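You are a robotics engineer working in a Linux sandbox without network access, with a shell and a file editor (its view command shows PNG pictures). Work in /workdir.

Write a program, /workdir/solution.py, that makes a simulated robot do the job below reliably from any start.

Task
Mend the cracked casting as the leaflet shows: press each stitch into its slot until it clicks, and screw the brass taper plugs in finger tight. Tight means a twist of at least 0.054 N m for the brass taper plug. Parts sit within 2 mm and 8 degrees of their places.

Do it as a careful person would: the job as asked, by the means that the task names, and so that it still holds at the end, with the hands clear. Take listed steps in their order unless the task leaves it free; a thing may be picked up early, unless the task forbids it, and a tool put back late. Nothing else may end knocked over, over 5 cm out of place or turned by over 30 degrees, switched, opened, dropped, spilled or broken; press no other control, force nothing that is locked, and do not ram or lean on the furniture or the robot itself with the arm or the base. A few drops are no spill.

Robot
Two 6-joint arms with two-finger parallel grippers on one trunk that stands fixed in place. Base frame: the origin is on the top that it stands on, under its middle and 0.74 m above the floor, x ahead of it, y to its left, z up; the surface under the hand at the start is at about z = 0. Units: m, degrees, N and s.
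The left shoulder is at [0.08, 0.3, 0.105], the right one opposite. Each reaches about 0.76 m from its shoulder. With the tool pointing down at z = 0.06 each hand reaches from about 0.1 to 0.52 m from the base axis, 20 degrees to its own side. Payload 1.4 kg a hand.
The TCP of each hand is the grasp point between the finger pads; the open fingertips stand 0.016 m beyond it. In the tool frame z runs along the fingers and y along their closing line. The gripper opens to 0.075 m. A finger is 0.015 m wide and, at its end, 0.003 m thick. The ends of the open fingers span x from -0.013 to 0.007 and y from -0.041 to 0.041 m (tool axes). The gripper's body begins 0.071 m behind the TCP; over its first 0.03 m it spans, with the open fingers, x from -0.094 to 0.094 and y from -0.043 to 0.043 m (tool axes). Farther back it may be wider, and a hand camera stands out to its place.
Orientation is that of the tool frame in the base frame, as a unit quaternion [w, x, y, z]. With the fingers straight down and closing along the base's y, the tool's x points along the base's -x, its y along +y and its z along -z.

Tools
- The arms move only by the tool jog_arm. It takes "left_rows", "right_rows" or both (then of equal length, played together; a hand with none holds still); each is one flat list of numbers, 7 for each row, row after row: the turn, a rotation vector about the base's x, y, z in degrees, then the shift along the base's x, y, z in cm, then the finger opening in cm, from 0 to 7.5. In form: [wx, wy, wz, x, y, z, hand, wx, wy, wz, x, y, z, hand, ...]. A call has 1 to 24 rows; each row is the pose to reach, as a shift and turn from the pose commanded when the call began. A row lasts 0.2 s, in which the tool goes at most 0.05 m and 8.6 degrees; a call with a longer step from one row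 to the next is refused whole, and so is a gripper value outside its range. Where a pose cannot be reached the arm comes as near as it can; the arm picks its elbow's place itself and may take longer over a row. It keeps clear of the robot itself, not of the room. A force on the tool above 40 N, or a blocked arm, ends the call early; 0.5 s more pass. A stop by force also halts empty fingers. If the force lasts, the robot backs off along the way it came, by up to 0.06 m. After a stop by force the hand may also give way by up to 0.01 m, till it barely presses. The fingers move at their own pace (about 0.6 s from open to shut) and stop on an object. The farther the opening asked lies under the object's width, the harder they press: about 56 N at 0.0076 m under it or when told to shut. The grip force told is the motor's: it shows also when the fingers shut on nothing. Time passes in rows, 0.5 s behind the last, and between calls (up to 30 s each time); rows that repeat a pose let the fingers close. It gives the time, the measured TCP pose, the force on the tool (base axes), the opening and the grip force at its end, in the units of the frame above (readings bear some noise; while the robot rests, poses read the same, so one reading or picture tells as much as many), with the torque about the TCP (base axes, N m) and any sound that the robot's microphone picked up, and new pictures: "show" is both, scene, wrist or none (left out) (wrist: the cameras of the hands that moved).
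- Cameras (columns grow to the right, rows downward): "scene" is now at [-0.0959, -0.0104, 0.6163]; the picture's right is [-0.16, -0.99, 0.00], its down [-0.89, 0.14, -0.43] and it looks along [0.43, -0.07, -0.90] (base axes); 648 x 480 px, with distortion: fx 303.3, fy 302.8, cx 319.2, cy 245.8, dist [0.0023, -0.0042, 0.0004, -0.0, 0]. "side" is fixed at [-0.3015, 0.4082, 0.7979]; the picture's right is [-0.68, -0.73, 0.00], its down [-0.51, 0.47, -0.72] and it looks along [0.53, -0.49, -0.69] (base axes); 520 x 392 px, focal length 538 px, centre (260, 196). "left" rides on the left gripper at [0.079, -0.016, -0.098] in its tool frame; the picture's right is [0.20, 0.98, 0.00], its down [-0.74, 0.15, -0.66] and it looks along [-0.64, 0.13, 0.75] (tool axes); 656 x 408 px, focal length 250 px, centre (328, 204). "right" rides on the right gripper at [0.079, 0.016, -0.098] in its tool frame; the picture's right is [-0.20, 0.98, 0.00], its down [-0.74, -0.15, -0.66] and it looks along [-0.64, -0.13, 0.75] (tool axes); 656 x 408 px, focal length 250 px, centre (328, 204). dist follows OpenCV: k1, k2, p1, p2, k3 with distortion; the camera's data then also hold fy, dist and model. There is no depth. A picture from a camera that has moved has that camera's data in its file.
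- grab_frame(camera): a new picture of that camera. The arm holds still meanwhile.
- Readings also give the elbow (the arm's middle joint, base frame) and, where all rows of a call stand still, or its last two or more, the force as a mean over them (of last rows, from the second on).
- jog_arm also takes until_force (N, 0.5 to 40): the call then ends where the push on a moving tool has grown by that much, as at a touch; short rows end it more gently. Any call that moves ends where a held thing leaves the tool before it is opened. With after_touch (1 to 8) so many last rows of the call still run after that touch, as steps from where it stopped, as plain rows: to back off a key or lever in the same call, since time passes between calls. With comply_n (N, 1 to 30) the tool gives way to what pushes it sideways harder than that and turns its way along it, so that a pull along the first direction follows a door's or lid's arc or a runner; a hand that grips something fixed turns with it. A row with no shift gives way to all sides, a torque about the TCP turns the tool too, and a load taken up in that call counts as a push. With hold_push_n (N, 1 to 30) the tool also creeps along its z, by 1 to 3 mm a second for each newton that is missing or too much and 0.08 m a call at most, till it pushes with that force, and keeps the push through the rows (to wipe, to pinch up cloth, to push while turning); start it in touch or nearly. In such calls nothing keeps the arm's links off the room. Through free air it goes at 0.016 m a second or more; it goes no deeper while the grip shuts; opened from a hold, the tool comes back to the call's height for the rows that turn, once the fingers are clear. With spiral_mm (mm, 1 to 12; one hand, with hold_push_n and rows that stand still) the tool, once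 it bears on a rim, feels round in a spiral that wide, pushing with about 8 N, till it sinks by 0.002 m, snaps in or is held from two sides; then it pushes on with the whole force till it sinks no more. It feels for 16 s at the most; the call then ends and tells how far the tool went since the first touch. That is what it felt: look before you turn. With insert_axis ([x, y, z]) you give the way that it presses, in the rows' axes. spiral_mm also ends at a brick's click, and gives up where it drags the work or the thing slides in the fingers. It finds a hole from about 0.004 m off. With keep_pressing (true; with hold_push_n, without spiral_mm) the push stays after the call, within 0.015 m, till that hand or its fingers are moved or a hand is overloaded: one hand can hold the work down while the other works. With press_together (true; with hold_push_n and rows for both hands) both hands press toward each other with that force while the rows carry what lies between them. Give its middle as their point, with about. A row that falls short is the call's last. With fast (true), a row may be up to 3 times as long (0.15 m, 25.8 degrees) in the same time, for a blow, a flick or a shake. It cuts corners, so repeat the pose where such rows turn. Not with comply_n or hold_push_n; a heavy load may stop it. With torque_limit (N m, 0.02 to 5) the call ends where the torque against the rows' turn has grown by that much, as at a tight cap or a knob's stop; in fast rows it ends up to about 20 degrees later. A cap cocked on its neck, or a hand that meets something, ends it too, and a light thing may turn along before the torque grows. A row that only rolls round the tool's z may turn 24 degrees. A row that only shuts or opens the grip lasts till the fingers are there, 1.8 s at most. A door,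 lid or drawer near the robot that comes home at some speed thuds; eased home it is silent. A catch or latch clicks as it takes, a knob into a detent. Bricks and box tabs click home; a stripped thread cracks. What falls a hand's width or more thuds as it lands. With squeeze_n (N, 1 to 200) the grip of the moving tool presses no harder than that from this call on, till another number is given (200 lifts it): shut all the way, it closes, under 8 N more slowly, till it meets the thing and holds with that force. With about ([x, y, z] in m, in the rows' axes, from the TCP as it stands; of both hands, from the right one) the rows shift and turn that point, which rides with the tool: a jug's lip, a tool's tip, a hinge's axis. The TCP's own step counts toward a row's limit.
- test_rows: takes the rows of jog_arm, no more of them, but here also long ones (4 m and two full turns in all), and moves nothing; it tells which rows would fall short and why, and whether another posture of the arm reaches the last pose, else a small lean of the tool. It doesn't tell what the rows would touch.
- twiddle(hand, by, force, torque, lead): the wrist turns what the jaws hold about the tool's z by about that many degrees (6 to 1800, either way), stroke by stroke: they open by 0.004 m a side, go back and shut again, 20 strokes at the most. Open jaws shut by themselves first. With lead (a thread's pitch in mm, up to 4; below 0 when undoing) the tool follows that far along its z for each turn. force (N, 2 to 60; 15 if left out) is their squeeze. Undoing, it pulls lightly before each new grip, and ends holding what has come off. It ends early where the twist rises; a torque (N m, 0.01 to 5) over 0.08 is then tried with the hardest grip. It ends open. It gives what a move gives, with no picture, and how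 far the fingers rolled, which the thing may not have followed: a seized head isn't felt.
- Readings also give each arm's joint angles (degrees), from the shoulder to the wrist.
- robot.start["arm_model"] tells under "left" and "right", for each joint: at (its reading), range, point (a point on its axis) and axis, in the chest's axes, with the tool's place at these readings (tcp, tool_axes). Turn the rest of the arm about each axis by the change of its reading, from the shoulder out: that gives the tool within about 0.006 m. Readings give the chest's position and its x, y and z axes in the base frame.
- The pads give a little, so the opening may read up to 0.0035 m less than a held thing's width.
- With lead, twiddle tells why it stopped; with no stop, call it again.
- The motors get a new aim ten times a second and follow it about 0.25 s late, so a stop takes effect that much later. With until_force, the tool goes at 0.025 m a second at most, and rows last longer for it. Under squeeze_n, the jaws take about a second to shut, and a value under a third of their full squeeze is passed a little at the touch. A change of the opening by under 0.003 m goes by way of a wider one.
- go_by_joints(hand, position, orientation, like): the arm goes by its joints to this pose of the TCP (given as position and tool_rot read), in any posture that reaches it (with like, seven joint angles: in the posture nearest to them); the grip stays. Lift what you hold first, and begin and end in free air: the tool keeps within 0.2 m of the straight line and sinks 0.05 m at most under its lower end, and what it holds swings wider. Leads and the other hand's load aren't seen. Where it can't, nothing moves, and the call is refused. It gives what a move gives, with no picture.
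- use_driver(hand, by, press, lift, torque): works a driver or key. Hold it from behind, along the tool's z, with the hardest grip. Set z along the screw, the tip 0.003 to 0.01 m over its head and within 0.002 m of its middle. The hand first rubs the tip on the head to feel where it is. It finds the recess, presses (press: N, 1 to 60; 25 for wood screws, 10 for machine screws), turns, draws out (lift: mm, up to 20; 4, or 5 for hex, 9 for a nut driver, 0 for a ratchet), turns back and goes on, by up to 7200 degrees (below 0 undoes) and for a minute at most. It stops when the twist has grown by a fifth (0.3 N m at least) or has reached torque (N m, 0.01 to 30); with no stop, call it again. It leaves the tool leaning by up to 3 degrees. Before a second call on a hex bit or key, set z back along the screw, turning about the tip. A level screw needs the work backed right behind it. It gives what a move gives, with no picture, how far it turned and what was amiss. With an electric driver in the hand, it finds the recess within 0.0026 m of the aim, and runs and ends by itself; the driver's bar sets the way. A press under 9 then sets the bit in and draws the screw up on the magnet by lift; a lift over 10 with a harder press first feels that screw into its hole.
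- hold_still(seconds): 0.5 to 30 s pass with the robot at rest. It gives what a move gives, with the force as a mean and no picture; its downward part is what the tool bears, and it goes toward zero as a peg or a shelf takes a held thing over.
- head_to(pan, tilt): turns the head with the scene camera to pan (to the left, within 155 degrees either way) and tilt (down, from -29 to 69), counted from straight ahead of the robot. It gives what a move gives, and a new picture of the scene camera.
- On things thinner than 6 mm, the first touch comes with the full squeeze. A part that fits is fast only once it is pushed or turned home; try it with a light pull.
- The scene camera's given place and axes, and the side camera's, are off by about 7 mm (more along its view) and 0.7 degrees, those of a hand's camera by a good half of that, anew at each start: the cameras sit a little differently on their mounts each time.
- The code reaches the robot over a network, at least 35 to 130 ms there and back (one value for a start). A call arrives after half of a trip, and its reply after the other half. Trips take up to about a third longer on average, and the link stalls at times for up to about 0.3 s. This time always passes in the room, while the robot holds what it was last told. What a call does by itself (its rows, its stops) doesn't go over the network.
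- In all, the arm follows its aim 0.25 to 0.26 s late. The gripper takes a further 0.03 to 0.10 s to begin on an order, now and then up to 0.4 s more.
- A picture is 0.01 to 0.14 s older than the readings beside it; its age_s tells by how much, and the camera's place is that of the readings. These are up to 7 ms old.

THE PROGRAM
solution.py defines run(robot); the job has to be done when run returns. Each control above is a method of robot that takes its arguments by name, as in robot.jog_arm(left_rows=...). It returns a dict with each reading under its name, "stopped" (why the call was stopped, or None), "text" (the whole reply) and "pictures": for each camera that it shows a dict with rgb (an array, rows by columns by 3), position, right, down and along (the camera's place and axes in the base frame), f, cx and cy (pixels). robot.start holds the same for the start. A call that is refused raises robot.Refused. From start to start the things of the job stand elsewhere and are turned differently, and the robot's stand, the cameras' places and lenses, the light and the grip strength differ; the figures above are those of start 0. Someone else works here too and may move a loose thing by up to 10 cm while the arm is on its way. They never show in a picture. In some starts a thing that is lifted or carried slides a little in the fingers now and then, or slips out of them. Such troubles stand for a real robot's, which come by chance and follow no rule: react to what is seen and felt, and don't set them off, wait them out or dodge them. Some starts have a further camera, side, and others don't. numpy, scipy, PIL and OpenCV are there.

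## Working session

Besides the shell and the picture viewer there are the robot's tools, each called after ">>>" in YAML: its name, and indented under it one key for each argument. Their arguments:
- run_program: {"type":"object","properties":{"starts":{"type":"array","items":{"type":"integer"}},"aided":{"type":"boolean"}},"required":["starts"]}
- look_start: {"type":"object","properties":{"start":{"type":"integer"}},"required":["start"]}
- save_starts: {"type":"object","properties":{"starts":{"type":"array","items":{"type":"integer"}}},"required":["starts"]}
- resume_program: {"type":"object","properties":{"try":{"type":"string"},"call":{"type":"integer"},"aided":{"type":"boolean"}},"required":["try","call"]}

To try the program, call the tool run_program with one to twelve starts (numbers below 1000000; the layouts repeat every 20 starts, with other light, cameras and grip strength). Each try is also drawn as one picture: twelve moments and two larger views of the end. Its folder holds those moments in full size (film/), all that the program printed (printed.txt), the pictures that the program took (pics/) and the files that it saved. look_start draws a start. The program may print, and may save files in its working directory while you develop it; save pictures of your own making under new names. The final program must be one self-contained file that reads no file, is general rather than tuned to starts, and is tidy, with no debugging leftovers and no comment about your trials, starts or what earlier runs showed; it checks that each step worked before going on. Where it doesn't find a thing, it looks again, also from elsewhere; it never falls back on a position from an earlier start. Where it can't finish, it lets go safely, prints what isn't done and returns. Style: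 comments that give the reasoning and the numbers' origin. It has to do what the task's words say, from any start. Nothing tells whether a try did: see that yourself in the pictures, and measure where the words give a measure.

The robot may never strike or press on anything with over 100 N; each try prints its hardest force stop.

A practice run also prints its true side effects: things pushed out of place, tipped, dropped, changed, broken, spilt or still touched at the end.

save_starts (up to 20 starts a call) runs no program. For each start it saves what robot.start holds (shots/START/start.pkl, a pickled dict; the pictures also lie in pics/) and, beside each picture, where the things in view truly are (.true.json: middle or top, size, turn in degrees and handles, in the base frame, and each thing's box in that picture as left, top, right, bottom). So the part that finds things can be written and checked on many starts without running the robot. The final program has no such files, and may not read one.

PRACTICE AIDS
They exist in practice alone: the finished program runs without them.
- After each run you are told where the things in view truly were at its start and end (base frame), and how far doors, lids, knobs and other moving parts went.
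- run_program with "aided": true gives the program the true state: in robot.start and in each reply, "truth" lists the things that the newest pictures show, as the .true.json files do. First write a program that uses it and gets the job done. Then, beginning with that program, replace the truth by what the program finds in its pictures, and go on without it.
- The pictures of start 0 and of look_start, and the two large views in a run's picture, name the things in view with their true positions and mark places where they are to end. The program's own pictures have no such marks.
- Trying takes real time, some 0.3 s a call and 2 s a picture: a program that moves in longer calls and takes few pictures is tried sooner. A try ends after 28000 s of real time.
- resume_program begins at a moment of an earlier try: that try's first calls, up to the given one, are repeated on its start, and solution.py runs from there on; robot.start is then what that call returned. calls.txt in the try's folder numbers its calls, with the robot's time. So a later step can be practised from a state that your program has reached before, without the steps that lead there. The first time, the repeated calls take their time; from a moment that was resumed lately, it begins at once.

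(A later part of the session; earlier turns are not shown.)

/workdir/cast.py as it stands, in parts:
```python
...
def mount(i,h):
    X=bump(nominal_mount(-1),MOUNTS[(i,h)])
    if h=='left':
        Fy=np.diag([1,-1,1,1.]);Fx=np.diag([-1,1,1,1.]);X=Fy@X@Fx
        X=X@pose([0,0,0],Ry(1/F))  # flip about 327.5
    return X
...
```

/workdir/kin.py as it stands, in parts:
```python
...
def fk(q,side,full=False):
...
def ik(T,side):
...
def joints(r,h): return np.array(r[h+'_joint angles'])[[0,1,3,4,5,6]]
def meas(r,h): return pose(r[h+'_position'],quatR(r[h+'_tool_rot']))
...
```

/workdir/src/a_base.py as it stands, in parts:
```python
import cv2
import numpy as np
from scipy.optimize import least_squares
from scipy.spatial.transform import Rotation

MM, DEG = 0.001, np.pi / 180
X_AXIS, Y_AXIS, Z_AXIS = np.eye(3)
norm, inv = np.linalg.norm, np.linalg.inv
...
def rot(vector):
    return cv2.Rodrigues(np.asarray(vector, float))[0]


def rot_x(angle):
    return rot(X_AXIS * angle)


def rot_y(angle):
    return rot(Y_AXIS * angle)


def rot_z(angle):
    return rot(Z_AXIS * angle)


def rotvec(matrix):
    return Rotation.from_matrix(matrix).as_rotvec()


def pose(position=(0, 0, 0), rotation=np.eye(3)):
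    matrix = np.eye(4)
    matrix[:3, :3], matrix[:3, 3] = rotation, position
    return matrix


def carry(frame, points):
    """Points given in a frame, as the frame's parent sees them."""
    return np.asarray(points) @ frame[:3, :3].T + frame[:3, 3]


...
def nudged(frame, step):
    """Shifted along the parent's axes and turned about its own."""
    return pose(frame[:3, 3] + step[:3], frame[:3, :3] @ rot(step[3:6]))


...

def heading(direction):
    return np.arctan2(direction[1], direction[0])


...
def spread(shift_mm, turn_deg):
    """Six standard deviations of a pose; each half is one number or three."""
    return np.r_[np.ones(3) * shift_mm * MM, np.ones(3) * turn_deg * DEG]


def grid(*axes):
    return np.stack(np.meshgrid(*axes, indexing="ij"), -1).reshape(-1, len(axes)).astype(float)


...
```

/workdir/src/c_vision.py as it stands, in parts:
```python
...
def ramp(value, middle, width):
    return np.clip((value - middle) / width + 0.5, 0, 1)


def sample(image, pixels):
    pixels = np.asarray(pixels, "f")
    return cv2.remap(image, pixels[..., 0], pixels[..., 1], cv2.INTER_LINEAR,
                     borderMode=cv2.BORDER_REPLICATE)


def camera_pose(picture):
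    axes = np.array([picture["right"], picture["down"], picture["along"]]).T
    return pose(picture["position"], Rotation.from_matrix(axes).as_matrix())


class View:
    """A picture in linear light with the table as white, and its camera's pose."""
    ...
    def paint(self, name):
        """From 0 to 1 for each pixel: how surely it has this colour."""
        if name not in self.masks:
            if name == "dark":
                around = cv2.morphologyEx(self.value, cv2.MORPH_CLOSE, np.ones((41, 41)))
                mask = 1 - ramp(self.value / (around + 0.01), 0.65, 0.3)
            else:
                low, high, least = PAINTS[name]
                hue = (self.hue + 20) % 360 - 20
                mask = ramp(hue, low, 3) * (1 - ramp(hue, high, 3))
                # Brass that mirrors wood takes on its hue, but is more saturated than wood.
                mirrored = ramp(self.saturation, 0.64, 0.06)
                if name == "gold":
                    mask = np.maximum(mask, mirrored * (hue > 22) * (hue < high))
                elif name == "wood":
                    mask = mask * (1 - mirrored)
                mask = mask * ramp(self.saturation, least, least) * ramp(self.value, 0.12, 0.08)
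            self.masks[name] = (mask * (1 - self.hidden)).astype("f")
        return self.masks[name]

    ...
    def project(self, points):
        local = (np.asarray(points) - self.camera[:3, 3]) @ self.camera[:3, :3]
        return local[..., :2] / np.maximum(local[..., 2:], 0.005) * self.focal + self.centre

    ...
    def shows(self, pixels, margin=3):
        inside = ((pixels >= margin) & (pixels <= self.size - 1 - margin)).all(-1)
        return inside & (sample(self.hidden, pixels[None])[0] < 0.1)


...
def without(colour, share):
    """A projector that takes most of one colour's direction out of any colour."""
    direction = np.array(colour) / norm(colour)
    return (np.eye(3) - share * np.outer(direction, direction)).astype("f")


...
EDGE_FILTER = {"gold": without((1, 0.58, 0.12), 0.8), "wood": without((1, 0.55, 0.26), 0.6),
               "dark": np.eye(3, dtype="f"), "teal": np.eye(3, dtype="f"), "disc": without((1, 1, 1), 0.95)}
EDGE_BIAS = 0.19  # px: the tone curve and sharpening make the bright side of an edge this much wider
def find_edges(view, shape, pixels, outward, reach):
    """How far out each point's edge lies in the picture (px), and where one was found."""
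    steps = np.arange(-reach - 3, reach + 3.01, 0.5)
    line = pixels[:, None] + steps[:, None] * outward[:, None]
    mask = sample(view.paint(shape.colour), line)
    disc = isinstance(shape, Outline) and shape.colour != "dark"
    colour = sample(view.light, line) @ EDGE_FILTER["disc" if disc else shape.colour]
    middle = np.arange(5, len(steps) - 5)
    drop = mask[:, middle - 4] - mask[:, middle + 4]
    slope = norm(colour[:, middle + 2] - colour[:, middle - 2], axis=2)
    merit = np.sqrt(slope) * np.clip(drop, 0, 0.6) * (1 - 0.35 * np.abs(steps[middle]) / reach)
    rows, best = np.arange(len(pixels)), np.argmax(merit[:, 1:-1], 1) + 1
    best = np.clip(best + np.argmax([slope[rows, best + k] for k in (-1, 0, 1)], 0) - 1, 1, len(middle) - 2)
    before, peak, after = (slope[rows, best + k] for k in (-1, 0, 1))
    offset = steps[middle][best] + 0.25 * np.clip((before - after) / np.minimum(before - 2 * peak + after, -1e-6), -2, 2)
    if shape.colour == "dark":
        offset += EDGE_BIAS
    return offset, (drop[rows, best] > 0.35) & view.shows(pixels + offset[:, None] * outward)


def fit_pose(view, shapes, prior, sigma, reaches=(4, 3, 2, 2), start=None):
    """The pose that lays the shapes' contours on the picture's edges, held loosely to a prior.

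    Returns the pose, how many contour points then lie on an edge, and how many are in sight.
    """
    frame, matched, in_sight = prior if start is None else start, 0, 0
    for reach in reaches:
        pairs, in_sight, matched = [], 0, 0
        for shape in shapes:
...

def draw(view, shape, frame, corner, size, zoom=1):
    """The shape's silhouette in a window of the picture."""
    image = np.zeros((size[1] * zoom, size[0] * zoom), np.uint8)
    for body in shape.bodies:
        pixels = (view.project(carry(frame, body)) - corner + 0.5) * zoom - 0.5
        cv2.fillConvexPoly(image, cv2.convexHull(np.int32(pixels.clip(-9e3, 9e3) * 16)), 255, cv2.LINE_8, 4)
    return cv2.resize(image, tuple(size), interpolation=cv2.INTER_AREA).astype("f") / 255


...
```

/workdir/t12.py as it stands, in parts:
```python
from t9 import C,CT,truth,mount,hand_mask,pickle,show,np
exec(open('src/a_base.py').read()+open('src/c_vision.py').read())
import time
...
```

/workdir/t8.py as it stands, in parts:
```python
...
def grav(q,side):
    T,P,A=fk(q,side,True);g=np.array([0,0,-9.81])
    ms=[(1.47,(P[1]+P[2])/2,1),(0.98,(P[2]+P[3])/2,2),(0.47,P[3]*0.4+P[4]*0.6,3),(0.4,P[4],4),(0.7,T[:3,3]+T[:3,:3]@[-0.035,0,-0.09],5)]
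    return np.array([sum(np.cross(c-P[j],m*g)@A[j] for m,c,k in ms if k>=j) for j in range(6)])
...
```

View /workdir/start0/pics/000_scene.png

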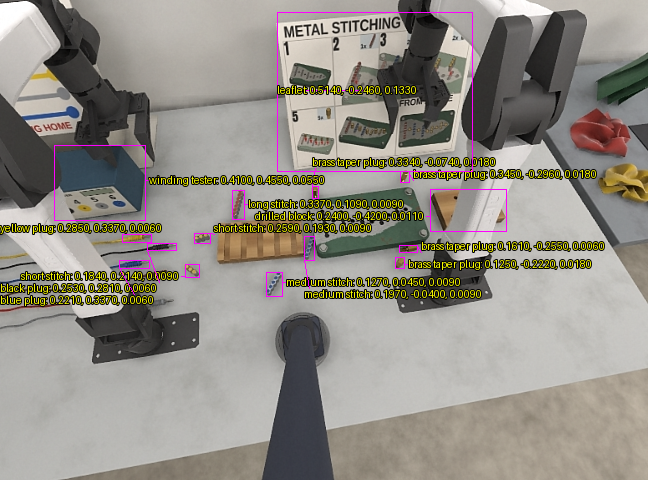

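View /workdir/start0/pics/000_right.png

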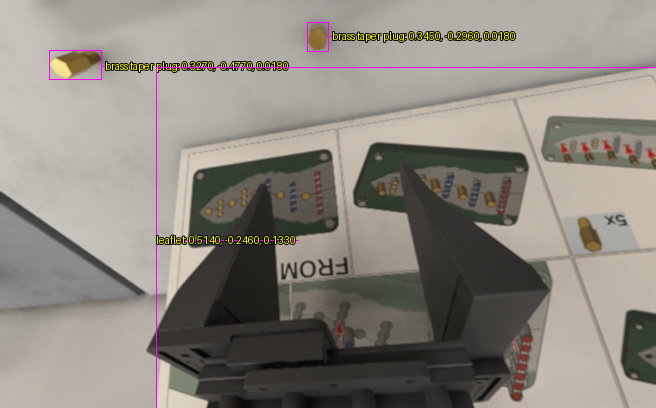

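```bash
cd /workdir; cat t5.py; python3 t8.py 2>&1 | head -40; cat shots/7/pics/*scene*.true.json | head -c 2500
```

```text
from dev import *
X0=nominal_mount(-1)
def back(u,z,s,g):  # point at tool z from zoomed px
    u=np.array(u)/2.8+[170,140]-0.32;d=X0[:3,:3]@np.r_[(u-CC)/F,1];P=X0[:3,3]+d*(z-X0[2,3])/d[2];return P-[0,s*g/2,0]
# segments (finger sign, A, B, outward side)
b=lambda u,z,s:back(u,z,s,0.06)
SEG=[(-1,b((274,122),.014,-1),b((232,200),-.009,-1)),(-1,b((218,221),-.014,-1),b((75,392),-.046,-1)),(-1,b((60,418),-.05,-1),b((8,535),-.06,-1)),
 (-1,b((335,450),-.05,-1),b((312,170),.014,-1)),(-1,b((465,470),-.06,-1),b((350,477),-.06,-1)),
 (1,b((662,131),-.009,1),b((615,66),.014,1)),(1,b((900,332),-.049,1),b((682,151),-.014,1)),(1,b((942,391),-.057,1),b((918,350),-.051,1)),(1,b((872,575),-.07,1),b((941,412),-.059,1)),
 (1,b((597,110),.014,1),b((680,515),-.05,1)),
 (-1,b((308,150),.016,-1),b((299,122),.016,-1)),(-1,b((293,110),.018,-1),b((284,111),.018,-1)),(1,b((605,55),.018,1),b((596,56),.018,1)),
]
SG=np.array([s[0] for s in SEG]);M=np.array([[s[1],s[2]] for s in SEG])
XA=bump(X0,pickle.load(open('fingers.pkl','rb'))[2][(7,'right')]);U0=proj(X0,M+(SG[:,None,None]*np.array([0,0.03,0])));U0t=U0[:,1]-U0[:,0];U0t/=np.linalg.norm(U0t,axis=1)[:,None]
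M=(M+SG[:,None,None]*np.array([0,0.03,0])-X0[:3,3])@X0[:3,:3]@XA[:3,:3].T+XA[:3,3]-SG[:,None,None]*np.array([0,0.03,0])
data=[]
for i in range(20):
    s=pickle.load(open(f'shots/{i}/start.pkl','rb'))
    for h in ('right','left'):
        ims=[(0.075,s['pictures'][h]['rgb'])]
        if i in (0,3,7,10):
            L=pickle.load(open(f'runs/003_start{i}/log.pkl','rb'))
            ims+=[(l['r'][h+'_finger_gap'],l['r']['pictures'][h]['rgb']) for l in L if l['tag']=='gap' and l['h']==h and l['r'][h+'_finger_gap']>0.019]
            ims+=[(0.075,l['r']['pictures'][h]['rgb']) for l in L if l['tag']=='cal' and l['h']==h][::7]
        out=[]
        for g,im in ims:
            im=lum(im)
            if h=='left': im=im[:,::-1].copy()
            out.append((g,im))
        data.append((i,h,out))
def pts(M,g):
    t=np.linspace(0,1,12)[None,:,None]
    P=M[:,:1]*(1-t)+M[:,1:]*t;P[...,1]+=SG[:,None]*g/2;return P
def measure(X,M,g,im,w):
    p=proj(X,pts(M,g));t=p[:,-1]-p[:,0];t/=np.linalg.norm(t,axis=1)[:,None];n=np.repeat(np.stack([-t[:,1],t[:,0]],1),12,0);p=p.reshape(-1,2)
    o,c,i,e=edges(im,p,n,w);good=(c>7)&(i<35)&(e>2*i)
    if g<0.035: good[9*12:10*12]=False;good[8*12:9*12]=False
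    if g<0.05: good[4*12:5*12]&=np.arange(12)>6
    good[11*12:]&=np.arange(24)%4==1
    return p+n*o[:,None],n,good
SIG=np.r_[[0.003]*3,[0.4*D]*3]
def fit(d,M,out,ws):
    for w in ws:
        X=bump(X0,d);ms=[(g,)+measure(X,M,g,im,w) for g,im in out]
        def f(d):
            X=bump(X0,d);return np.concatenate([(((proj(X,pts(M,g)).reshape(-1,2)-q)*n).sum(1))[k]/max(0.3,w/5) for g,q,n,k in ms]+[d/SIG])
        r=least_squares(f,d,loss='cauchy',x_scale=SIG);d=r.x
    return d,ms,r.fun[:-6]
ds=[np.zeros(6) for _ in data]
for it in range(9):
    R=[fit(d,M,o[2],[24,16,10,6,4] if it<2 else [4,3]) for d,o in zip(ds,data)]
    ds=[r[0] for r in R]
    goodi=[i for i,r in enumerate(R) if (np.abs(r[2])<1.5).mean()>0.5]
    from scipy.sparse import lil_matrix
    Mi=M.copy()
    def f(x):
        Mm=x[:M.size].reshape(M.shape);dd=x[M.size:].reshape(-1,6);o=[]
        for j,i in enumerate(goodi):
            X=bump(X0,dd[j])
            o+=[(((proj(X,pts(Mm,g)).reshape(-1,2)-q)*n).sum(1))[k]/0.3 for g,q,n,k in R[i][1]]+[dd[j]/SIG]
        return np.concatenate(o+[(Mm-Mi).ravel()/0.003,((proj(bump(X0,dd[goodi.index(14)]),Mm+SG[:,None,None]*np.array([0,0.03,0]))-U0)*U0t[:,None]).sum(2).ravel()/2])
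    x=np.r_[M.ravel(),np.ravel([ds[i] for i in goodi])]
    for k in range(2):
        r=f(x);J=np.array([(f(x+1e-6*e)-r)/1e-6 for e in np.eye(len(x))]).T
        w=1/(1+(r/2)**2);w[-M.size-M.size//3:]=1;w[-M.size//3:]=100;x=x-np.linalg.solve(J.T@(J*w[:,None]),J.T@(r*w))
    M=x[:M.size].reshape(M.shape)
    for j,i in enumerate(goodi): ds[i]=x[M.size:].reshape(-1,6)[j]
    print(it,len(goodi),np.median(np.abs(r))*0.3,(np.abs(r)<2).mean())
print(M.reshape(-1,6)*1000)
A=np.array(ds)*[1e3,1e3,1e3,1/D,1/D,1/D];print(A.mean(0),A.std(0));0 and print(np.c_[A,[(np.abs(r[2])<1).sum()/len(o[2]) for r,o in zip(R,data)]].round(2))
pickle.dump((SG,M,{(o[0],o[1]):d for o,d in zip(data,ds)}),open('fingers.pkl','wb'))
ims=[]
for j,k in ((14,0),(14,3),(15,2),(2,0)):
    g,im=data[j][2][k];v=cv2.cvtColor(cv2.resize(im[130:400,130:580],None,fx=2,fy=2).astype('u1'),cv2.COLOR_GRAY2RGB)
    for p in proj(bump(X0,ds[j]),pts(M,g)).reshape(-1,2): cv2.circle(v,(int((p[0]-130)*2+1),int((p[1]-130)*2+1)),1,(255,0,0),-1)
    ims.append(v)
show(ims,2)
0 left cast [ 245.102  -179.3062   22.3398] off [-0.69 -0.67 -4.84 -1.05 -0.67  0.07] 
  compl [-0.    0.06  1.15 -0.19  0.55  0.09] backl [ 0.03 -0.21 -0.15 -0.12 -0.15 -0.15] mount [-0.66 -0.14 -0.13  0.17 -0.11  0.1 ] 
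  rms [0.9  0.53 1.04 0.15 0.13 0.22] G [ 0.   10.09  5.4   0.36  0.03 -0.  ] [0.   0.8  0.14 0.12 0.05 0.01]
0 right cast [ 246.521  -181.3969   25.3928] off [ 0.63 -0.39 -1.12 -1.25  1.59  0.27] 
  compl [0.   0.06 0.17 0.39 0.29 0.51] backl [-0.07 -0.05 -0.   -0.1  -0.14 -0.23] mount [-0.68  0.29 -1.75 -0.08 -0.19 -0.18] 
  rms [0.57 0.5  0.64 0.26 0.16 0.19] G [ 0.    5.3   5.01 -0.06  0.01  0.  ] [0.   1.48 0.21 0.19 0.11 0.01]
3 left cast [235.9456 -82.0993  16.4954] off [-0.14  2.09 -3.52  1.2   2.52 -0.39] 
  compl [ 0.   -0.05  0.7   0.96  2.78  0.88] backl [-0.24 -0.1  -0.09 -0.28 -0.39 -0.81] mount [ 0.27 -0.6  -0.06  0.03  0.02  0.33] 
  rms [1.32 1.11 0.68 0.54 0.52 0.54] G [ 0.    7.92  5.32  0.26  0.07 -0.  ] [0.   1.44 0.16 0.15 0.1  0.01]
3 right cast [239.1596 -77.9045  16.7427] off [ 0.02 -0.55 -0.9  -1.59 -0.33  4.14] 
  compl [-0.    0.1   0.56  0.78  1.03 -0.28] backl [-0.22 -0.1  -0.11 -0.4  -0.52 -0.73] mount [-0.97  0.41 -0.93 -0.03 -0.19 -0.25] 
  rms [1.32 1.84 1.21 0.51 0.4  0.5 ] G [ 0.    5.78  5.16  0.09  0.05 -0.  ] [0.   1.85 0.21 0.21 0.1  0.01]
7 left cast [ 310.2245 -180.9418   17.5011] off [ 0.09  0.68  0.03 -4.94  0.94 -0.69] 
  compl [ 0.    0.06 -0.02  0.02  1.42  0.39] backl [-0.07 -0.01  0.14 -0.03 -0.12 -0.23] mount [ 0.48 -0.48 -0.79  0.14 -0.15  0.23] 
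  rms [0.8  0.5  1.23 0.12 0.15 0.22] G [ 0.    9.85  5.41  0.38  0.03 -0.  ] [0.   1.21 0.15 0.15 0.11 0.01]
7 right cast [ 301.5421 -179.9371   23.4903] off [-0.1  -0.65  0.76 -3.85 -0.23  1.11] 
  compl [-0.    0.01  0.07  0.2   0.06 -1.19] backl [-0.01 -0.05 -0.02 -0.11 -0.13 -0.25] mount [-0.66  0.32 -3.11 -0.14 -0.19 -0.18] 
  rms [0.53 0.68 0.56 0.24 0.2  0.16] G [ 0.    5.12  5.13  0.06  0.01 -0.  ] [0.   1.66 0.18 0.19 0.11 0.01]
10 left cast [ 239.837  -181.2312   23.9403] off [-0.16 -0.54 -0.51  0.08  0.58  0.3 ] 
  compl [0.   0.15 0.12 0.71 1.35 0.89] backl [ 0.04 -0.14  0.01 -0.15 -0.11 -0.23] mount [ 0.3  -0.74 -2.36  0.14 -0.16  0.39] 
  rms [0.94 0.88 1.37 0.17 0.18 0.25] G [ 0.    9.21  5.34  0.31  0.07 -0.  ] [0.   1.15 0.15 0.16 0.1  0.01]
10 right cast [ 244.8771 -183.2606   24.1705] off [ 0.2  -0.43  0.29 -1.98  0.91 -1.79] 
  compl [-0.    0.02  0.09  0.61 -0.09 -4.68] backl [-0.03 -0.05 -0.04 -0.12 -0.18 -0.22] mount [-0.54  0.23 -3.59 -0.07 -0.12 -0.22] 
  rms [0.45 0.55 0.46 0.24 0.15 0.18] G [ 0.    4.61  5.05 -0.02  0.05 -0.  ] [0.   1.82 0.23 0.23 0.1  0.01]
{"time_s": 0.0, "things": [{"name": "long stitch", "centre": [0.315, 0.21, 0.009], "size": [0.01, 0.073, 0.017], "yaw": -148.0, "tilt": 0, "foot_top_z": [0.0, 0.017], "box": [200, 285, 229, 306]}, {"name": "brass taper plug", "centre": [0.393, -0.2, 0.018], "size": [0.012, 0.014, 0.036], "yaw": 12.0, "tilt": 0, "foot_top_z": [0.0, 0.036], "box": [364, 244, 369, 255]}, {"name": "medium stitch", "centre": [0.212, 0.119, 0.009], "size": [0.01, 0.052, 0.017], "yaw": -39.0, "tilt": 0, "foot_top_z": [0.0, 0.017], "box": [241, 321, 261, 337]}, {"name": "brass taper plug", "centre": [0.256, -0.526, 0.018], "size": [0.012, 0.014, 0.036], "yaw": -21.0, "tilt": 0, "foot_top_z": [0.0, 0.036], "box":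 [499, 270, 510, 281]}, {"name": "medium stitch", "centre": [0.186, -0.134, 0.009], "size": [0.01, 0.052, 0.017], "yaw": -125.0, "tilt": 0, "foot_top_z": [0.0, 0.017], "box": [354, 313, 366, 335]}, {"name": "brass taper plug", "centre": [0.375, -0.505, 0.018], "size": [0.012, 0.014, 0.036], "yaw": -72.0, "tilt": 0, "foot_top_z": [0.0, 0.036], "box": [470, 237, 479, 248]}, {"name": "short stitch", "centre": [0.403, -0.112, 0.009], "size": [0.01, 0.031, 0.017], "yaw": -66.0, "tilt": 0, "foot_top_z": [0.0, 0.017], "box": [331, 247, 338, 258]}, {"name": "brass taper plug", "centre": [0.384, -0.264, 0.018], "size": [0.012, 0.014, 0.036], "yaw": 28.0, "tilt": 0, "foot_top_z": [0.0, 0.036], "box": [387, 244, 394, 254]}, {"name": "short stitch", "centre": [0.182, -0.033, 0.009], "size": [0.01, 0.031, 0.017], "yaw": 179.0, "tilt": 0, "foot_top_z": [0.0, 0.017], "box": [311, 328, 324, 336]}, {"name": "brass taper plug", "centre": [0.327, -0.462, 0.018], "size": [0.012, 0.014, 0.036], "yaw": -138.0, "tilt": 0, "foot_top_z": [0.0, 0.036], "box": [465, 252, 472, 258]}, {"name": "yellow plug", "centre": [0.335, 0.337, 0.006], "size": [0.012, 0.012, 0.062], "yaw": 179.0, "tilt": 90, "foot_top_z": [0.0, 0.012], "box": [151, 292, 177, 298]}, {"name": "black plug", "centre": [0.303, 0.281, 0.006], "size": [0.012, 0.012, 0.062], "yaw": 179.0, "tilt": 90, "foot_top_z": [0.0, 0.012], "box": [172, 300, 198, 307]}, {"name": "drilled block", "centre": [0.302, -0.388, 0.011], "size": [0.14, 0.092, 0.022], "yaw": -114.0, "tilt": 0, "foot_top_z": [0.0, 0.022], "box": [415, 248, 475, 293]}, {"name": "blue plug", "centre": [0.271, 0.337, 0.006], "size": [0.012, 0.012, 0.062], "yaw": 179.0, "tilt": 90, "foot_top_z": [0.0, 0.012], "box": [144, 315, 172, 322]}, {"name": "winding tester", "centre": [0.46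, 
```

```bash
cd /workdir; cat > t13.py <<'E'
from dev import *
for s in (3,7):
    L=pickle.load(open(f'runs/003_start{s}/log.pkl','rb'))
    L=[l for l in L if l['tag']=='fric']
    Qc=np.array([ik(l['cmd'],-1) for l in L]);Qm=np.array([ik(meas(l['r'],'right'),-1) for l in L])
    print(s)
    for i in range(1,22):
        print((Qc[i]-Qm[i-1]).round(2),(Qm[i]-Qm[i-1]).round(2),(Qc[i]-Qm[i]).round(2))
print(L[3]['r']['text']);print(L[3]['r'].keys())
E
python3 t13.py
```

```text
3
[ 2.68 -0.85  2.45  0.44 -0.93  1.88] [ 2.34 -0.76  2.47  0.1  -0.48  1.19] [ 0.34 -0.1  -0.02  0.35 -0.45  0.69]
[-0.42  0.32 -0.55 -2.45  0.54  1.61] [-0.42  0.01 -0.2  -1.87  0.2   0.74] [-0.    0.3  -0.35 -0.58  0.34  0.87]
[ 2.51 -3.04  3.24 -2.69  3.21  1.45] [ 2.02 -2.61  2.87 -2.07  2.03  0.39] [ 0.5  -0.43  0.37 -0.62  1.18  1.06]
[-3.63  1.86  0.63 -2.34 -1.01 -1.26] [-3.72  1.72  0.5  -1.86 -0.5  -0.73] [ 0.08  0.14  0.13 -0.49 -0.51 -0.54]
[ 3.01  4.49 -7.45  5.47 -1.07  5.42] [ 2.71  4.07 -7.1   4.43 -0.62  4.33] [ 0.3   0.41 -0.34  1.04 -0.44  1.09]
[-6.23 -0.14 -0.8   1.61 -3.74 -8.75] [-6.37 -0.17 -0.36  1.13 -3.04 -7.77] [ 0.14  0.04 -0.44  0.48 -0.7  -0.98]
[ 4.34 -4.66  5.27 -1.74  2.45  4.13] [ 4.1  -4.83  5.32 -1.07  1.78  2.97] [ 0.24  0.17 -0.05 -0.67  0.68  1.16]
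[-0.56 -2.29  1.29  0.34 -1.16 -2.3 ] [-0.89 -2.26  1.06  0.11 -0.53 -1.57] [ 0.34 -0.03  0.23  0.23 -0.64 -0.73]
[ 2.21  4.49 -4.09  0.17  1.7   3.77] [ 1.94  4.08 -3.57  0.1   0.87  2.74] [ 0.27  0.41 -0.51  0.07  0.83  1.03]
[ 0.18  1.35 -1.11  0.53  0.42  0.43] [-0.14  1.04 -0.76  0.12  0.06  0.32] [ 0.32  0.31 -0.35  0.41  0.36  0.12]
[-0.9   0.27  1.01 -0.92 -0.26 -1.4 ] [-0.65  0.17  0.96 -0.51 -0.03 -0.65] [-0.25  0.1   0.04 -0.41 -0.23 -0.75]
[ 1.01 -0.77  0.44 -0.38  0.28  0.87] [ 0.62 -0.82  0.62 -0.42  0.03  0.05] [ 0.39  0.05 -0.18  0.04  0.25  0.82]
[-0.22 -0.91  1.42 -1.45 -0.06 -0.84] [-0.3  -0.24  0.9  -0.65  0.   -0.3 ] [ 0.08 -0.67  0.52 -0.79 -0.06 -0.54]
[-2.95 -0.43 -0.95  3.68 -3.56  1.  ] [-3.09 -0.49 -0.37  2.56 -2.72  0.3 ] [ 0.14  0.06 -0.58  1.12 -0.84  0.69]
[ 4.3  -1.55  3.97 -4.35  4.3   6.82] [ 3.93 -1.6   4.2  -3.44  2.9   5.24] [ 0.37  0.05 -0.23 -0.92  1.4   1.58]
[ 3.08  5.04 -4.01  2.69  2.4  -4.85] [ 2.85  4.43 -3.27  1.67  1.77 -3.97] [ 0.24  0.6  -0.74  1.02  0.63 -0.88]
[-3.16 -1.86 -1.53 -0.68 -1.82 -0.56] [-3.11 -2.21 -1.   -0.32 -1.02 -0.42] [-0.05  0.35 -0.53 -0.36 -0.8  -0.14]
[ 0.44 -1.27  1.92 -1.84 -0.29  0.84] [ 0.23 -0.86  1.52 -1.16 -0.27  0.23] [ 0.21 -0.41  0.41 -0.67 -0.02  0.62]
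[-0.65  1.32 -3.58  2.88  0.04  0.19] [-0.43  1.39 -3.51  1.91  0.1   0.14] [-0.21 -0.07 -0.06  0.97 -0.06  0.05]
[-0.09  0.34  0.22  0.36 -0.73 -0.49] [-0.18  0.11  0.37  0.3  -0.5  -0.18] [ 0.09  0.23 -0.15  0.06 -0.23 -0.31]
[ 0.74 -1.99  2.03 -2.33  0.07 -0.42] [ 0.8  -1.72  1.99 -1.81 -0.02 -0.  ] [-0.07 -0.27  0.04 -0.53  0.09 -0.42]
7
[ 0.66 -0.37  3.36 -0.74 -0.95 -0.49] [ 0.56 -0.13  2.97 -0.27 -0.45 -0.11] [ 0.09 -0.24  0.39 -0.48 -0.51 -0.38]
[ 0.05 -2.23  2.16 -0.43 -0.31  0.66] [ 0.03 -2.09  2.28 -0.19 -0.    0.03] [ 0.02 -0.14 -0.12 -0.25 -0.31  0.63]
[ 0.46  3.19 -1.82 -4.36 -3.15 -4.76] [ 0.29  3.09 -1.67 -3.55 -2.56 -3.92] [ 0.16  0.11 -0.15 -0.82 -0.59 -0.84]
[ 0.44 -1.5  -0.38  2.74  2.16  4.25] [ 0.47 -1.31 -0.01  1.68  1.49  3.09] [-0.03 -0.19 -0.37  1.06  0.66  1.17]
[-1.15 -0.28  0.42  1.22  0.37  0.11] [-0.95 -0.31  0.51  0.67  0.22  0.53] [-0.21  0.03 -0.09  0.54  0.14 -0.43]
[ 0.65 -0.32  0.21  0.24  0.35  0.68] [ 0.49  0.06 -0.    0.09  0.06  0.03] [ 0.16 -0.38  0.21  0.15  0.29  0.65]
[ 1.49  0.1  -0.78  1.41  2.11  0.85] [ 1.38 -0.05 -0.57  0.86  1.54  0.23] [ 0.11  0.15 -0.2   0.54  0.57  0.61]
[-1.75 -0.11  0.16 -0.44 -1.09 -0.67] [-1.45 -0.01  0.02 -0.02 -0.26  0.15] [-0.3  -0.1   0.13 -0.42 -0.84 -0.82]
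[ 0.22 -0.41  0.32  0.13 -0.42 -0.04] [ 0.24 -0.38  0.22  0.02 -0.05  0.01] [-0.03 -0.02  0.1   0.11 -0.37 -0.05]
[ 0.2  -0.26 -0.01 -0.77 -0.01  0.16] [ 0.18  0.01 -0.07 -0.09 -0.05 -0.16] [ 0.01 -0.27  0.07 -0.69  0.05  0.32]
[-4.05  3.56 -2.29 -1.33 -2.58 -6.7 ] [-4.13  3.26 -2.16 -0.65 -1.93 -5.51] [ 0.08  0.3  -0.13 -0.68 -0.65 -1.19]
[ 3.55 -3.47  3.91 -1.16  2.26  4.83] [ 3.32 -3.33  3.54 -0.65  1.41  3.32] [ 0.23 -0.14  0.37 -0.51  0.85  1.51]
[ 0.52  0.71 -0.64  0.61  0.18  1.93] [ 0.57  0.65 -0.77  0.42  0.37  1.72] [-0.06  0.06  0.13  0.19 -0.19  0.21]
[-2.15 -1.22  0.93  0.05 -0.33 -1.75] [-2.22 -1.1   0.71  0.08 -0.12 -1.08] [ 0.08 -0.12  0.21 -0.03 -0.22 -0.67]
[ 2.09 -0.71  1.1  -0.27 -0.1   2.29] [ 1.99 -0.68  1.14 -0.09 -0.04  1.42] [ 0.1  -0.03 -0.04 -0.18 -0.07  0.86]
[ 0.12  2.02 -2.79  0.69 -0.04  0.09] [ 0.08  1.59 -2.26  0.16 -0.01  0.43] [ 0.03  0.43 -0.52  0.52 -0.03 -0.34]
[-0.28  0.13  1.08 -2.18 -1.   -0.31] [-0.19  0.11  0.68 -0.94 -0.57 -0.07] [-0.1   0.01  0.39 -1.24 -0.44 -0.24]
[-0.13  0.23 -0.79  0.99 -0.13 -0.45] [ 0.01 -0.09 -0.54  0.48 -0.05 -0.1 ] [-0.14  0.32 -0.25  0.5  -0.08 -0.35]
[-0.22  0.48 -0.82  1.15  0.18 -0.61] [-0.41  0.37 -0.68  0.77 -0.09 -0.29] [ 0.19  0.11 -0.14  0.38  0.28 -0.31]
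[ 1.46  0.45 -0.8   0.47  1.33  0.84] [ 1.38  0.52 -0.83  0.3   0.77  0.35] [ 0.07 -0.07  0.04  0.17  0.55  0.49]
[-0.93 -0.08  0.57 -0.19 -0.41 -0.41] [-0.81  0.08 -0.04  0.06 -0.05 -0.  ] [-0.13 -0.16  0.61 -0.25 -0.36 -0.41]
time_s: 79.6
left_position: [0.3969, 0.2966, 0.1308]
left_tool_rot: [-0.002, -0.004, 1.0, -0.003]
left_force: [0.1, 0.9, -0.2]
left_moment: [-0.02, 0.01, -0.01]
left_finger_gap: 0.0751
left_gripper_force: 0.1
left_joint angles: [0.3, 24.8, 0.0, 73.0, 82.4, 89.6, 0.8]
left_elbow: [0.191, 0.2991, 0.345]
right_position: [0.2775, -0.1714, 0.0837]
right_tool_rot: [0.004, -0.033, 0.999, 0.024]
right_force: [-3.5, -1.4, -0.9]
right_moment: [-0.06, 0.04, 0.0]
right_finger_gap: 0.0749
right_gripper_force: 0.0
right_joint angles: [25.5, 3.9, 0.0, 109.9, 64.7, 87.7, 21.7]
right_elbow: [0.094, -0.2841, 0.3681]
right joints allow a turn about the tool's z of: [100.0, -150.0]
chest position: [-0.0001, -0.0001, 0.105]
chest axes: [[1.0, 0.0, 0.0], [0.0, 1.0, 0.0], [0.0, 0.0, 1.0]]
head pan, tilt: [-15.0, 58.0]
dict_keys(['stopped', 'text', 'time_s', 'left_position', 'left_tool_rot', 'left_force', 'left_moment', 'left_finger_gap', 'left_gripper_force', 'left_joint angles', 'left_elbow', 'right_position', 'right_tool_rot', 'right_force', 'right_moment', 'right_finger_gap', 'right_gripper_force', 'right_joint angles', 'right_elbow', "right joints allow a turn about the tool's z of", 'chest position', 'chest axes', 'head pan, tilt', 'truth', 'pictures'])
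```

```bash
cd /workdir; python3 - <<'E'
import re
s=open('src/a_base.py').read()
s=s.replace('''def rot_x(angle):
    return rot(X_AXIS * angle)


def rot_y(angle):
    return rot(Y_AXIS * angle)


def rot_z(angle):
    return rot(Z_AXIS * angle)
''','''def rot_x(angle):
    c, s = cos(angle), sin(angle)
    return np.array([[1, 0, 0], [0, c, -s], [0, s, c]])


def rot_y(angle):
    c, s = cos(angle), sin(angle)
    return np.array([[c, 0, s], [0, 1, 0], [-s, 0, c]])


def rot_z(angle):
    c, s = cos(angle), sin(angle)
    return np.array([[c, -s, 0], [s, c, 0], [0, 0, 1]])
''')
s=s.replace('''import cv2
import numpy as np
from scipy.optimize import least_squares
''','''from collections import namedtuple
from math import cos, sin

import cv2
import numpy as np
''')
s=s.replace('''def heading(direction):''','''def offset(frame, origin):
    """The step by which origin is nudged to frame."""
    return np.r_[frame[:3, 3] - origin[:3, 3], rotvec(origin[:3, :3].T @ frame[:3, :3])]


def between(start, end, share):
    return nudged(start, offset(end, start) * share)


def slopes(function, size, step=1e-5):
    """A function's value at zero, and its derivatives there as columns."""
    value = function(np.zeros(size))
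    return value, np.array([function(d) - value for d in np.eye(size) * step]).T / step


def heading(direction):''')
open('src/a_base.py','w').write(s)
s=open('src/c_vision.py').read()
a=s.index('def fit_pose');b=s.index('def draw')
s=s[:a]+'''Fit = namedtuple("Fit", "frame matched in_sight weight")


def fit_pose(sights, prior, sigma, reaches=(4, 3, 2, 2), start=None):
    """The pose that lays shapes' contours on the edges in their views, held loosely to a prior.

    Also tells how many contour points then lie on an edge, how many are in sight, and the
    inverse covariance that the edges alone give the pose.
    """
    frame, matched, in_sight, known = prior if start is None else start, 0, 0, np.zeros((6, 6))
    for reach in reaches:
        pairs, in_sight, matched = [], 0, 0
        for view, shape in sights:
            points, outward = shape.contour(view, frame)
            pixels = view.project(carry(frame, points))
            away, found = find_edges(view, shape, pixels, outward, reach)
            in_sight += view.shows(pixels).sum()
            pairs.append((view, points[found], outward[found], ((pixels * outward).sum(1) + away)[found]))
        if sum(len(pair[1]) for pair in pairs) < 6:
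            break

        def miss(step):
            moved = nudged(frame, step)
            return np.concatenate([(view.project(carry(moved, points)) * outward).sum(1) - edge
                                   for view, points, outward, edge in pairs])

        for _ in range(3):
            error, slope = slopes(miss, 6)
            # Neighbouring points share their errors, so each counts for about half.
            weight = 0.5 / (max(0.35, reach / 4 - 0.15) ** 2 + error ** 2)
            known = slope.T * weight @ slope
            frame = nudged(frame, -np.linalg.solve(known + np.diag(sigma ** -2),
                                                   slope.T @ (weight * error) + offset(frame, prior) / sigma ** 2))
        matched = (np.abs(miss(np.zeros(6))) < 0.8).sum()
    return Fit(frame, matched, in_sight, known)


'''+s[b:]
s=s.replace('''    offset = steps[middle][best] + 0.25''','''    away = steps[middle][best] + 0.25''').replace('''        offset += EDGE_BIAS
    return offset, (drop[rows, best] > 0.35) & view.shows(pixels + offset[:, None] * outward)''','''        away += EDGE_BIAS
    return away, (drop[rows, best] > 0.35) & view.shows(pixels + away[:, None] * outward)''')
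s=s.replace('''                mask = 1 - ramp(self.value / (around + 0.01), 0.65, 0.3)
''','''                mask = 1 - ramp(self.value / (around + 0.01), 0.65, 0.3)
            elif name == "black":
                mask = 1 - ramp(self.value, 0.5, 0.3)
''')
s=s.replace('''    colour = sample(view.light, line) @ EDGE_FILTER["disc" if disc else shape.colour]''','''    colour = sample(view.light, line) @ EDGE_FILTER.get("disc" if disc else shape.colour, np.eye(3))''')
s=s.replace('''               "dark": np.eye(3, dtype="f"), "teal": np.eye(3, dtype="f"), "disc": without((1, 1, 1), 0.95)}''','''               "disc": without((1, 1, 1), 0.95)}''')
open('src/c_vision.py','w').write(s)
E
cat > src/b_arm.py <<'E'
# ---------------------------------------------------------------- the arm's geometry

# Lengths and joint ranges are those of robot.start["arm_model"]; the left arm mirrors the right.
UPPER_ARM, FOREARM, WRIST_LINK = 0.264, np.array([0.245, 0, 0.06]), 0.0739
WRIST_CENTRE = np.array([-0.044, 0, -0.1664])  # in the tool frame
LOWEST = np.array([-148, -88, 2, -88, 2, -118]) * DEG
HIGHEST = np.array([173, 118, 175, 88, 178, 118]) * DEG
DOWN = np.diag([-1.0, 1, -1])


def arm_base(side):
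    return np.array([0.06, 0.3 * side, 0.105])


def pointing_down(yaw, pitch=0.0, roll=0.0):
    """A tool rotation; with a positive pitch the fingers point away from the camera's side."""
    return rot_z(yaw) @ rot_y(-pitch) @ rot_x(roll) @ DOWN


def links(joints, side):
    """The tool's pose for six joint angles, and a point on each joint and its axis."""
    turn = rot_z(-side * joints[0])
    shoulder = arm_base(side) + 0.02 * turn[:, 0]
    upper = turn @ rot_y(joints[1])
    elbow = shoulder + UPPER_ARM * upper[:, 2]
    lower = upper @ rot_y(joints[2] - np.pi / 2)
    pitch_joint = elbow + lower @ FOREARM
    link = lower @ rot_y(joints[3] - np.pi / 2)
    wrist = pitch_joint - WRIST_LINK * link[:, 2]
    swung = link @ rot_x(side * (joints[4] - np.pi / 2))
    tool = swung @ rot_z(side * joints[5]) @ DOWN
    places = np.array([arm_base(side), shoulder, elbow, pitch_joint, wrist, wrist])
    axes = np.array([-side * Z_AXIS, turn[:, 1], turn[:, 1], turn[:, 1], side * link[:, 0], side * swung[:, 2]])
    return pose(wrist - tool @ WRIST_CENTRE, tool), places, axes


def solve_joints(tool, side):
    """The joint angles for a tool pose with the elbow up, or None if it is too far away."""
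    wrist = carry(tool, WRIST_CENTRE) - arm_base(side)
    turn = heading(wrist)
    local = rot_z(-turn) @ tool[:3, :3] @ DOWN
    pitch = np.arctan2(local[0, 2], local[2, 2])
    out, up = np.hypot(*wrist[:2]) - 0.02 + WRIST_LINK * sin(pitch), wrist[2] + WRIST_LINK * cos(pitch)
    forearm = np.hypot(FOREARM[0], FOREARM[2])
    bend = (out ** 2 + up ** 2 - UPPER_ARM ** 2 - forearm ** 2) / (2 * UPPER_ARM * forearm)
    if abs(bend) > 1:
        return None
    shoulder = np.arctan2(out, up) - np.arctan2(forearm * np.sqrt(1 - bend ** 2), UPPER_ARM + forearm * bend)
    elbow = np.arccos(bend) + np.arctan2(FOREARM[2], FOREARM[0])
    return np.array([-side * turn, shoulder, elbow, pitch - shoulder - elbow + np.pi,
                     np.pi / 2 - side * np.arcsin(np.clip(local[1, 2], -1, 1)),
                     side * np.arctan2(local[1, 0], local[1, 1])])


def room_to_limits(joints):
    return -1.0 if joints is None else min((joints - LOWEST).min(), (HIGHEST - joints).min())


def weight_torques(joints, side):
    """What each joint bears of the arm's own weight (N m), from rough masses of the links."""
    tool, places, axes = links(joints, side)
    masses = np.array([0, 1.47, 0.98, 0.47, 0.4, 0.7])
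    middles = np.r_[(places[:4] + places[1:5]) / 2, [places[4], carry(tool, [-0.035, 0, -0.09])]]
    outer_mass = np.cumsum(masses[::-1])[::-1]
    lever = np.cumsum((masses[:, None] * middles)[::-1], 0)[::-1] - outer_mass[:, None] * places
    return -9.81 * (lever[:, 1] * axes[:, 0] - lever[:, 0] * axes[:, 1])


class ArmModel:
    """Where a tool truly is, given the motors' readings; learnt from pictures of the casting.

    The errors are: the base's shift and turn, the joints' offsets, their sag per N m, a shift of
    the hand on its flange, and a remainder (play in the gears) that is forgotten as the arm moves.
    """

    PRIOR = np.r_[spread(12, (0.4, 0.4, 0.8)), np.array([0.5, 1, 1.5, 2.5, 1.5, 2.5]) * DEG,
                  np.array([0.01, 0.1, 0.2, 0.8, 1, 1]) * DEG, np.full(3, 1.5 * MM), spread(0.9, 0.35)]

    def __init__(self, side):
        self.side, self.errors, self.doubt = side, np.zeros(len(self.PRIOR)), np.diag(self.PRIOR ** 2)
        self.joints = None

    def true_joints(self, joints, errors):
        return joints + errors[6:12] + errors[12:18] * weight_torques(joints, self.side)

    def tool(self, joints, errors=None):
        errors = self.errors if errors is None else errors
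        flange = links(self.true_joints(joints, errors), self.side)[0]
        return nudged(np.eye(4), errors) @ flange @ nudged(pose(errors[18:21]), errors[21:])

    def readings_for(self, tool):
        """The joint readings at which the tool is truly at this pose, or None."""
        errors = self.errors
        flange = inv(nudged(np.eye(4), errors)) @ tool @ inv(nudged(pose(errors[18:21]), errors[21:]))
        true = solve_joints(flange, self.side)
        if true is None:
            return None
        rough = 2 * true - self.true_joints(true, errors)
        return rough + true - self.true_joints(rough, errors)

    def moved_to(self, joints):
        if self.joints is not None:
            kept = np.ones(len(self.PRIOR))
            kept[21:] = 0.95 * np.exp(-norm(joints - self.joints) / (60 * DEG))
            self.errors = self.errors * kept
            self.doubt = self.doubt * np.outer(kept, kept) + np.diag((1 - kept ** 2) * self.PRIOR ** 2)
        self.joints = joints

    def learn(self, seen, truth, weight):
        """A Kalman step: a thing whose true pose is known was seen at this pose in the tool frame."""
        errors = self.errors
        for _ in range(2):
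            miss, slope = slopes(lambda d: offset(self.tool(self.joints, errors + d) @ seen, truth), len(errors))
            doubt = inv(inv(self.doubt) + slope.T @ weight @ slope)
            errors = self.errors - doubt @ slope.T @ weight @ (miss + slope @ (self.errors - errors))
        self.errors, self.doubt = errors, (doubt + doubt.T) / 2

    def uncertainty(self):
        """Standard deviations of the tool's place (m) and turn (rad)."""
        tool = self.tool(self.joints)
        slope = slopes(lambda d: offset(self.tool(self.joints, self.errors + d), tool), len(self.errors))[1]
        variance = np.diag(slope @ self.doubt @ slope.T)
        return np.sqrt(variance[:3].max()), np.sqrt(variance[3:].max())


E
cat > src/e_gripper.py <<'E'
# ---------------------------------------------------------------- the gripper as its camera sees it

# Straight edges of the right hand's fingers (mm, tool frame, shut): which finger, then both ends
# in such an order that the finger lies to the left in the picture. The left hand is the mirror image.
FINGER_EDGES = np.array([
    (-1, 7.1, -4.1, 11.7, 6.9, -8.0, -10.1), (-1, 7.2, -9.6, -14.9, 7.0, -22.7, -46.5),
    (-1, 5.8, -24.6, -49.7, 5.7, -24.7, -65.2), (-1, -46.0, -2.6, -30.2, -7.3, -0.4, 12.6),
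    (1, 6.6, 6.9, -9.7, 6.7, 3.1, 11.3), (1, 6.8, 24.2, -52.0, 6.9, 8.8, -15.5),
    (1, 6.5, 24.9, -59.7, 6.5, 24.9, -54.6), (-1, -4.2, -0.8, 16.1, 3.0, -0.8, 16.3),
    (1, -5.5, -1.2, 15.0, -58.3, 2.1, -43.5), (1, -40.7, 24.5, -60.9, 4.3, 24.6, -61.0),
    (-1, 7.7, 33.4, -63.4, 6.8, 19.8, -62.8)])
EDGES_WHEN_NARROW = 8  # the others are hidden under an opening of 50 mm

# A finger's cross-sections (mm): z, the x of its sloping back, and its thickness. Its front is flat.
FINGER = np.array([(16.3, -4.3, 3), (-11, -29, 7.5), (-52, -62, 25), (-70, -62, 25)]) * MM
FINGER_FRONT, FINGERTIP, WIDE_OPEN = 6.8 * MM, 16 * MM, 75 * MM


def camera_as_drawn(side):
    """The hand camera's pose in the tool frame, as the robot's description gives it."""
    right, along = np.array([0.203 * side, 0.9792, 0]), np.array([-0.6424, 0.133 * side, 0.7547])
    axes = Rotation.from_matrix(np.array([right, np.cross(along, right), along]).T).as_matrix()
    return pose([0.079, -0.016 * side, -0.0983], axes)


class FingerEdges:
    """The fingers' edges at an opening, in the frame of the camera as it is drawn."""

    colour = "black"

    def __init__(self, side, gap):
        edges = FINGER_EDGES[:None if gap > 50 * MM else EDGES_WHEN_NARROW]
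        ends = (edges[:, 1:].reshape(-1, 2, 3) * MM + edges[:, :1, None] * Y_AXIS * gap / 2) * [1, -side, 1]
        self.side, self.ends = side, carry(inv(camera_as_drawn(side)), ends)

    def contour(self, view, frame):
        share = np.linspace(0, 1, 12)[:, None]
        along = np.diff(view.project(carry(frame, self.ends)), axis=1)[:, 0]
        outward = along[:, ::-1] * [self.side, -self.side] / norm(along, axis=1)[:, None]
        points = self.ends[:, :1] * (1 - share) + self.ends[:, 1:] * share
        return points.reshape(-1, 3), np.repeat(outward, len(share), 0)


def finger_pieces(gap):
    """Both fingers and the rail behind them as convex pieces."""
    pieces = [grid([FINGER_FRONT], [-0.065, 0.065], [-0.062, -0.12])]
    for sign in (-1, 1):
        rings = [grid([back, FINGER_FRONT], sign * (gap / 2 + np.array([-0.7 * MM, thick])), [z])
                 for z, back, thick in FINGER]
        pieces += [np.r_[a, b] for a, b in zip(rings, rings[1:])]
    return pieces


def hidden_by_fingers(picture, mount, gap):
    mask = np.zeros(picture["rgb"].shape[:2], np.uint8)
    for piece in finger_pieces(gap):
        local = carry(inv(mount), piece)
        pixels = local[:, :2] / local[:, 2:] * picture["f"] + [picture["cx"], picture["cy"]]
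        cv2.fillConvexPoly(mask, cv2.convexHull(np.int32(pixels.round())), 1)
    return cv2.dilate(mask, np.ones((3, 3)))


E
cat > build.py <<'E'
import sys,glob
def build(extra=(),out='solution.py'):
    s=''.join(open(f).read().rstrip('\n')+'\n\n\n' for f in sorted(glob.glob('/workdir/src/*.py')))
    s+=''.join(open(f).read() for f in extra)
    open('/workdir/'+out,'w').write(s.rstrip('\n')+'\n')
if __name__=='__main__':
    build((),'lib.py');build(sys.argv[1:])
E
python3 -c "
import build;build.build((),'lib.py')"
cat > t14.py <<'E'
from lib import *
import kin,t8,pickle,cast,time
np.set_printoptions(precision=3,suppress=True,linewidth=170)
rng=np.random.default_rng(0)
for side in (-1,1):
    q=np.array([20,30,80,50,70,30.])+rng.normal(size=6)*10
    T,P,A=links(q*DEG,side);T2,P2,A2=kin.fk(q,side,True)
    print(abs(T-T2).max(),abs(P-P2).max(),abs(A-A2).max(),solve_joints(T,side)/DEG-q,weight_torques(q*DEG,side),t8.grav(q,side))
for s in (0,3,7,10):
    L=pickle.load(open(f'runs/003_start{s}/log.pkl','rb'))
    for h,side in (('right',-1),('left',1)):
        G=[l['r'] for l in L if l['tag']=='gap' and l['h']==h]
        cam=camera_pose(G[0]['pictures'][h]);t=time.time()
        sights=[(View(r['pictures'][h],cam),FingerEdges(side,r[h+'_finger_gap'])) for r in (G[0],G[3])]
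        f=fit_pose(sights,cam,spread(3,0.4),(24,16,10,6,4,3))
        X=camera_as_drawn(side)@inv(f.frame)@cam
        print(s,h,f.matched,f.in_sight,offset(X,cast.mount(s,h))/spread(1,1),(inv(X)-inv(cast.mount(s,h)))[:3,3]*1000,time.time()-t)
E
python3 t14.py
```

```text
0.0 0.0 0.0 [ 0. -0.  0. -0.  0.  0.] [-0.     9.373  5.29   0.292  0.248 -0.03 ] [ 0.     9.381  5.299  0.3    0.248 -0.03 ]
0.0 0.0 0.0 [ 0. -0.  0.  0.  0.  0.] [-0.    11.118  5.71   0.671  0.225 -0.036] [ 0.    11.135  5.727  0.688  0.225 -0.036]
0 right 200 228 [-0.059  0.127  0.002  0.011 -0.055  0.023] [-0.015  0.001 -0.025] 0.037735939025878906
0 left 217 228 [ 0.067  0.063 -0.081 -0.011 -0.048  0.073] [ 0.021 -0.032  0.098] 0.04179668426513672
3 right 188 228 [-0.105 -0.071 -0.066  0.06   0.023 -0.037] [-0.004  0.005 -0.025] 0.03549385070800781
3 left 214 228 [ 0.148  0.031  0.159 -0.131 -0.052  0.038] [ 0.059 -0.096 -0.039] 0.032073259353637695
7 right 169 228 [-0.084  0.072  0.036 -0.004 -0.043 -0.006] [ 0.012 -0.037 -0.072] 0.030466318130493164
7 left 212 228 [ 0.01   0.008  0.018 -0.033 -0.022  0.051] [ 0.032 -0.053 -0.01 ] 0.031621694564819336
10 right 206 228 [-0.109  0.178 -0.017  0.038 -0.072  0.044] [-0.028  0.023 -0.034] 0.03167295455932617
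10 left 220 228 [-0.001  0.001 -0.014  0.003 -0.015  0.064] [0.033 0.    0.011] 0.03155255317687988
```

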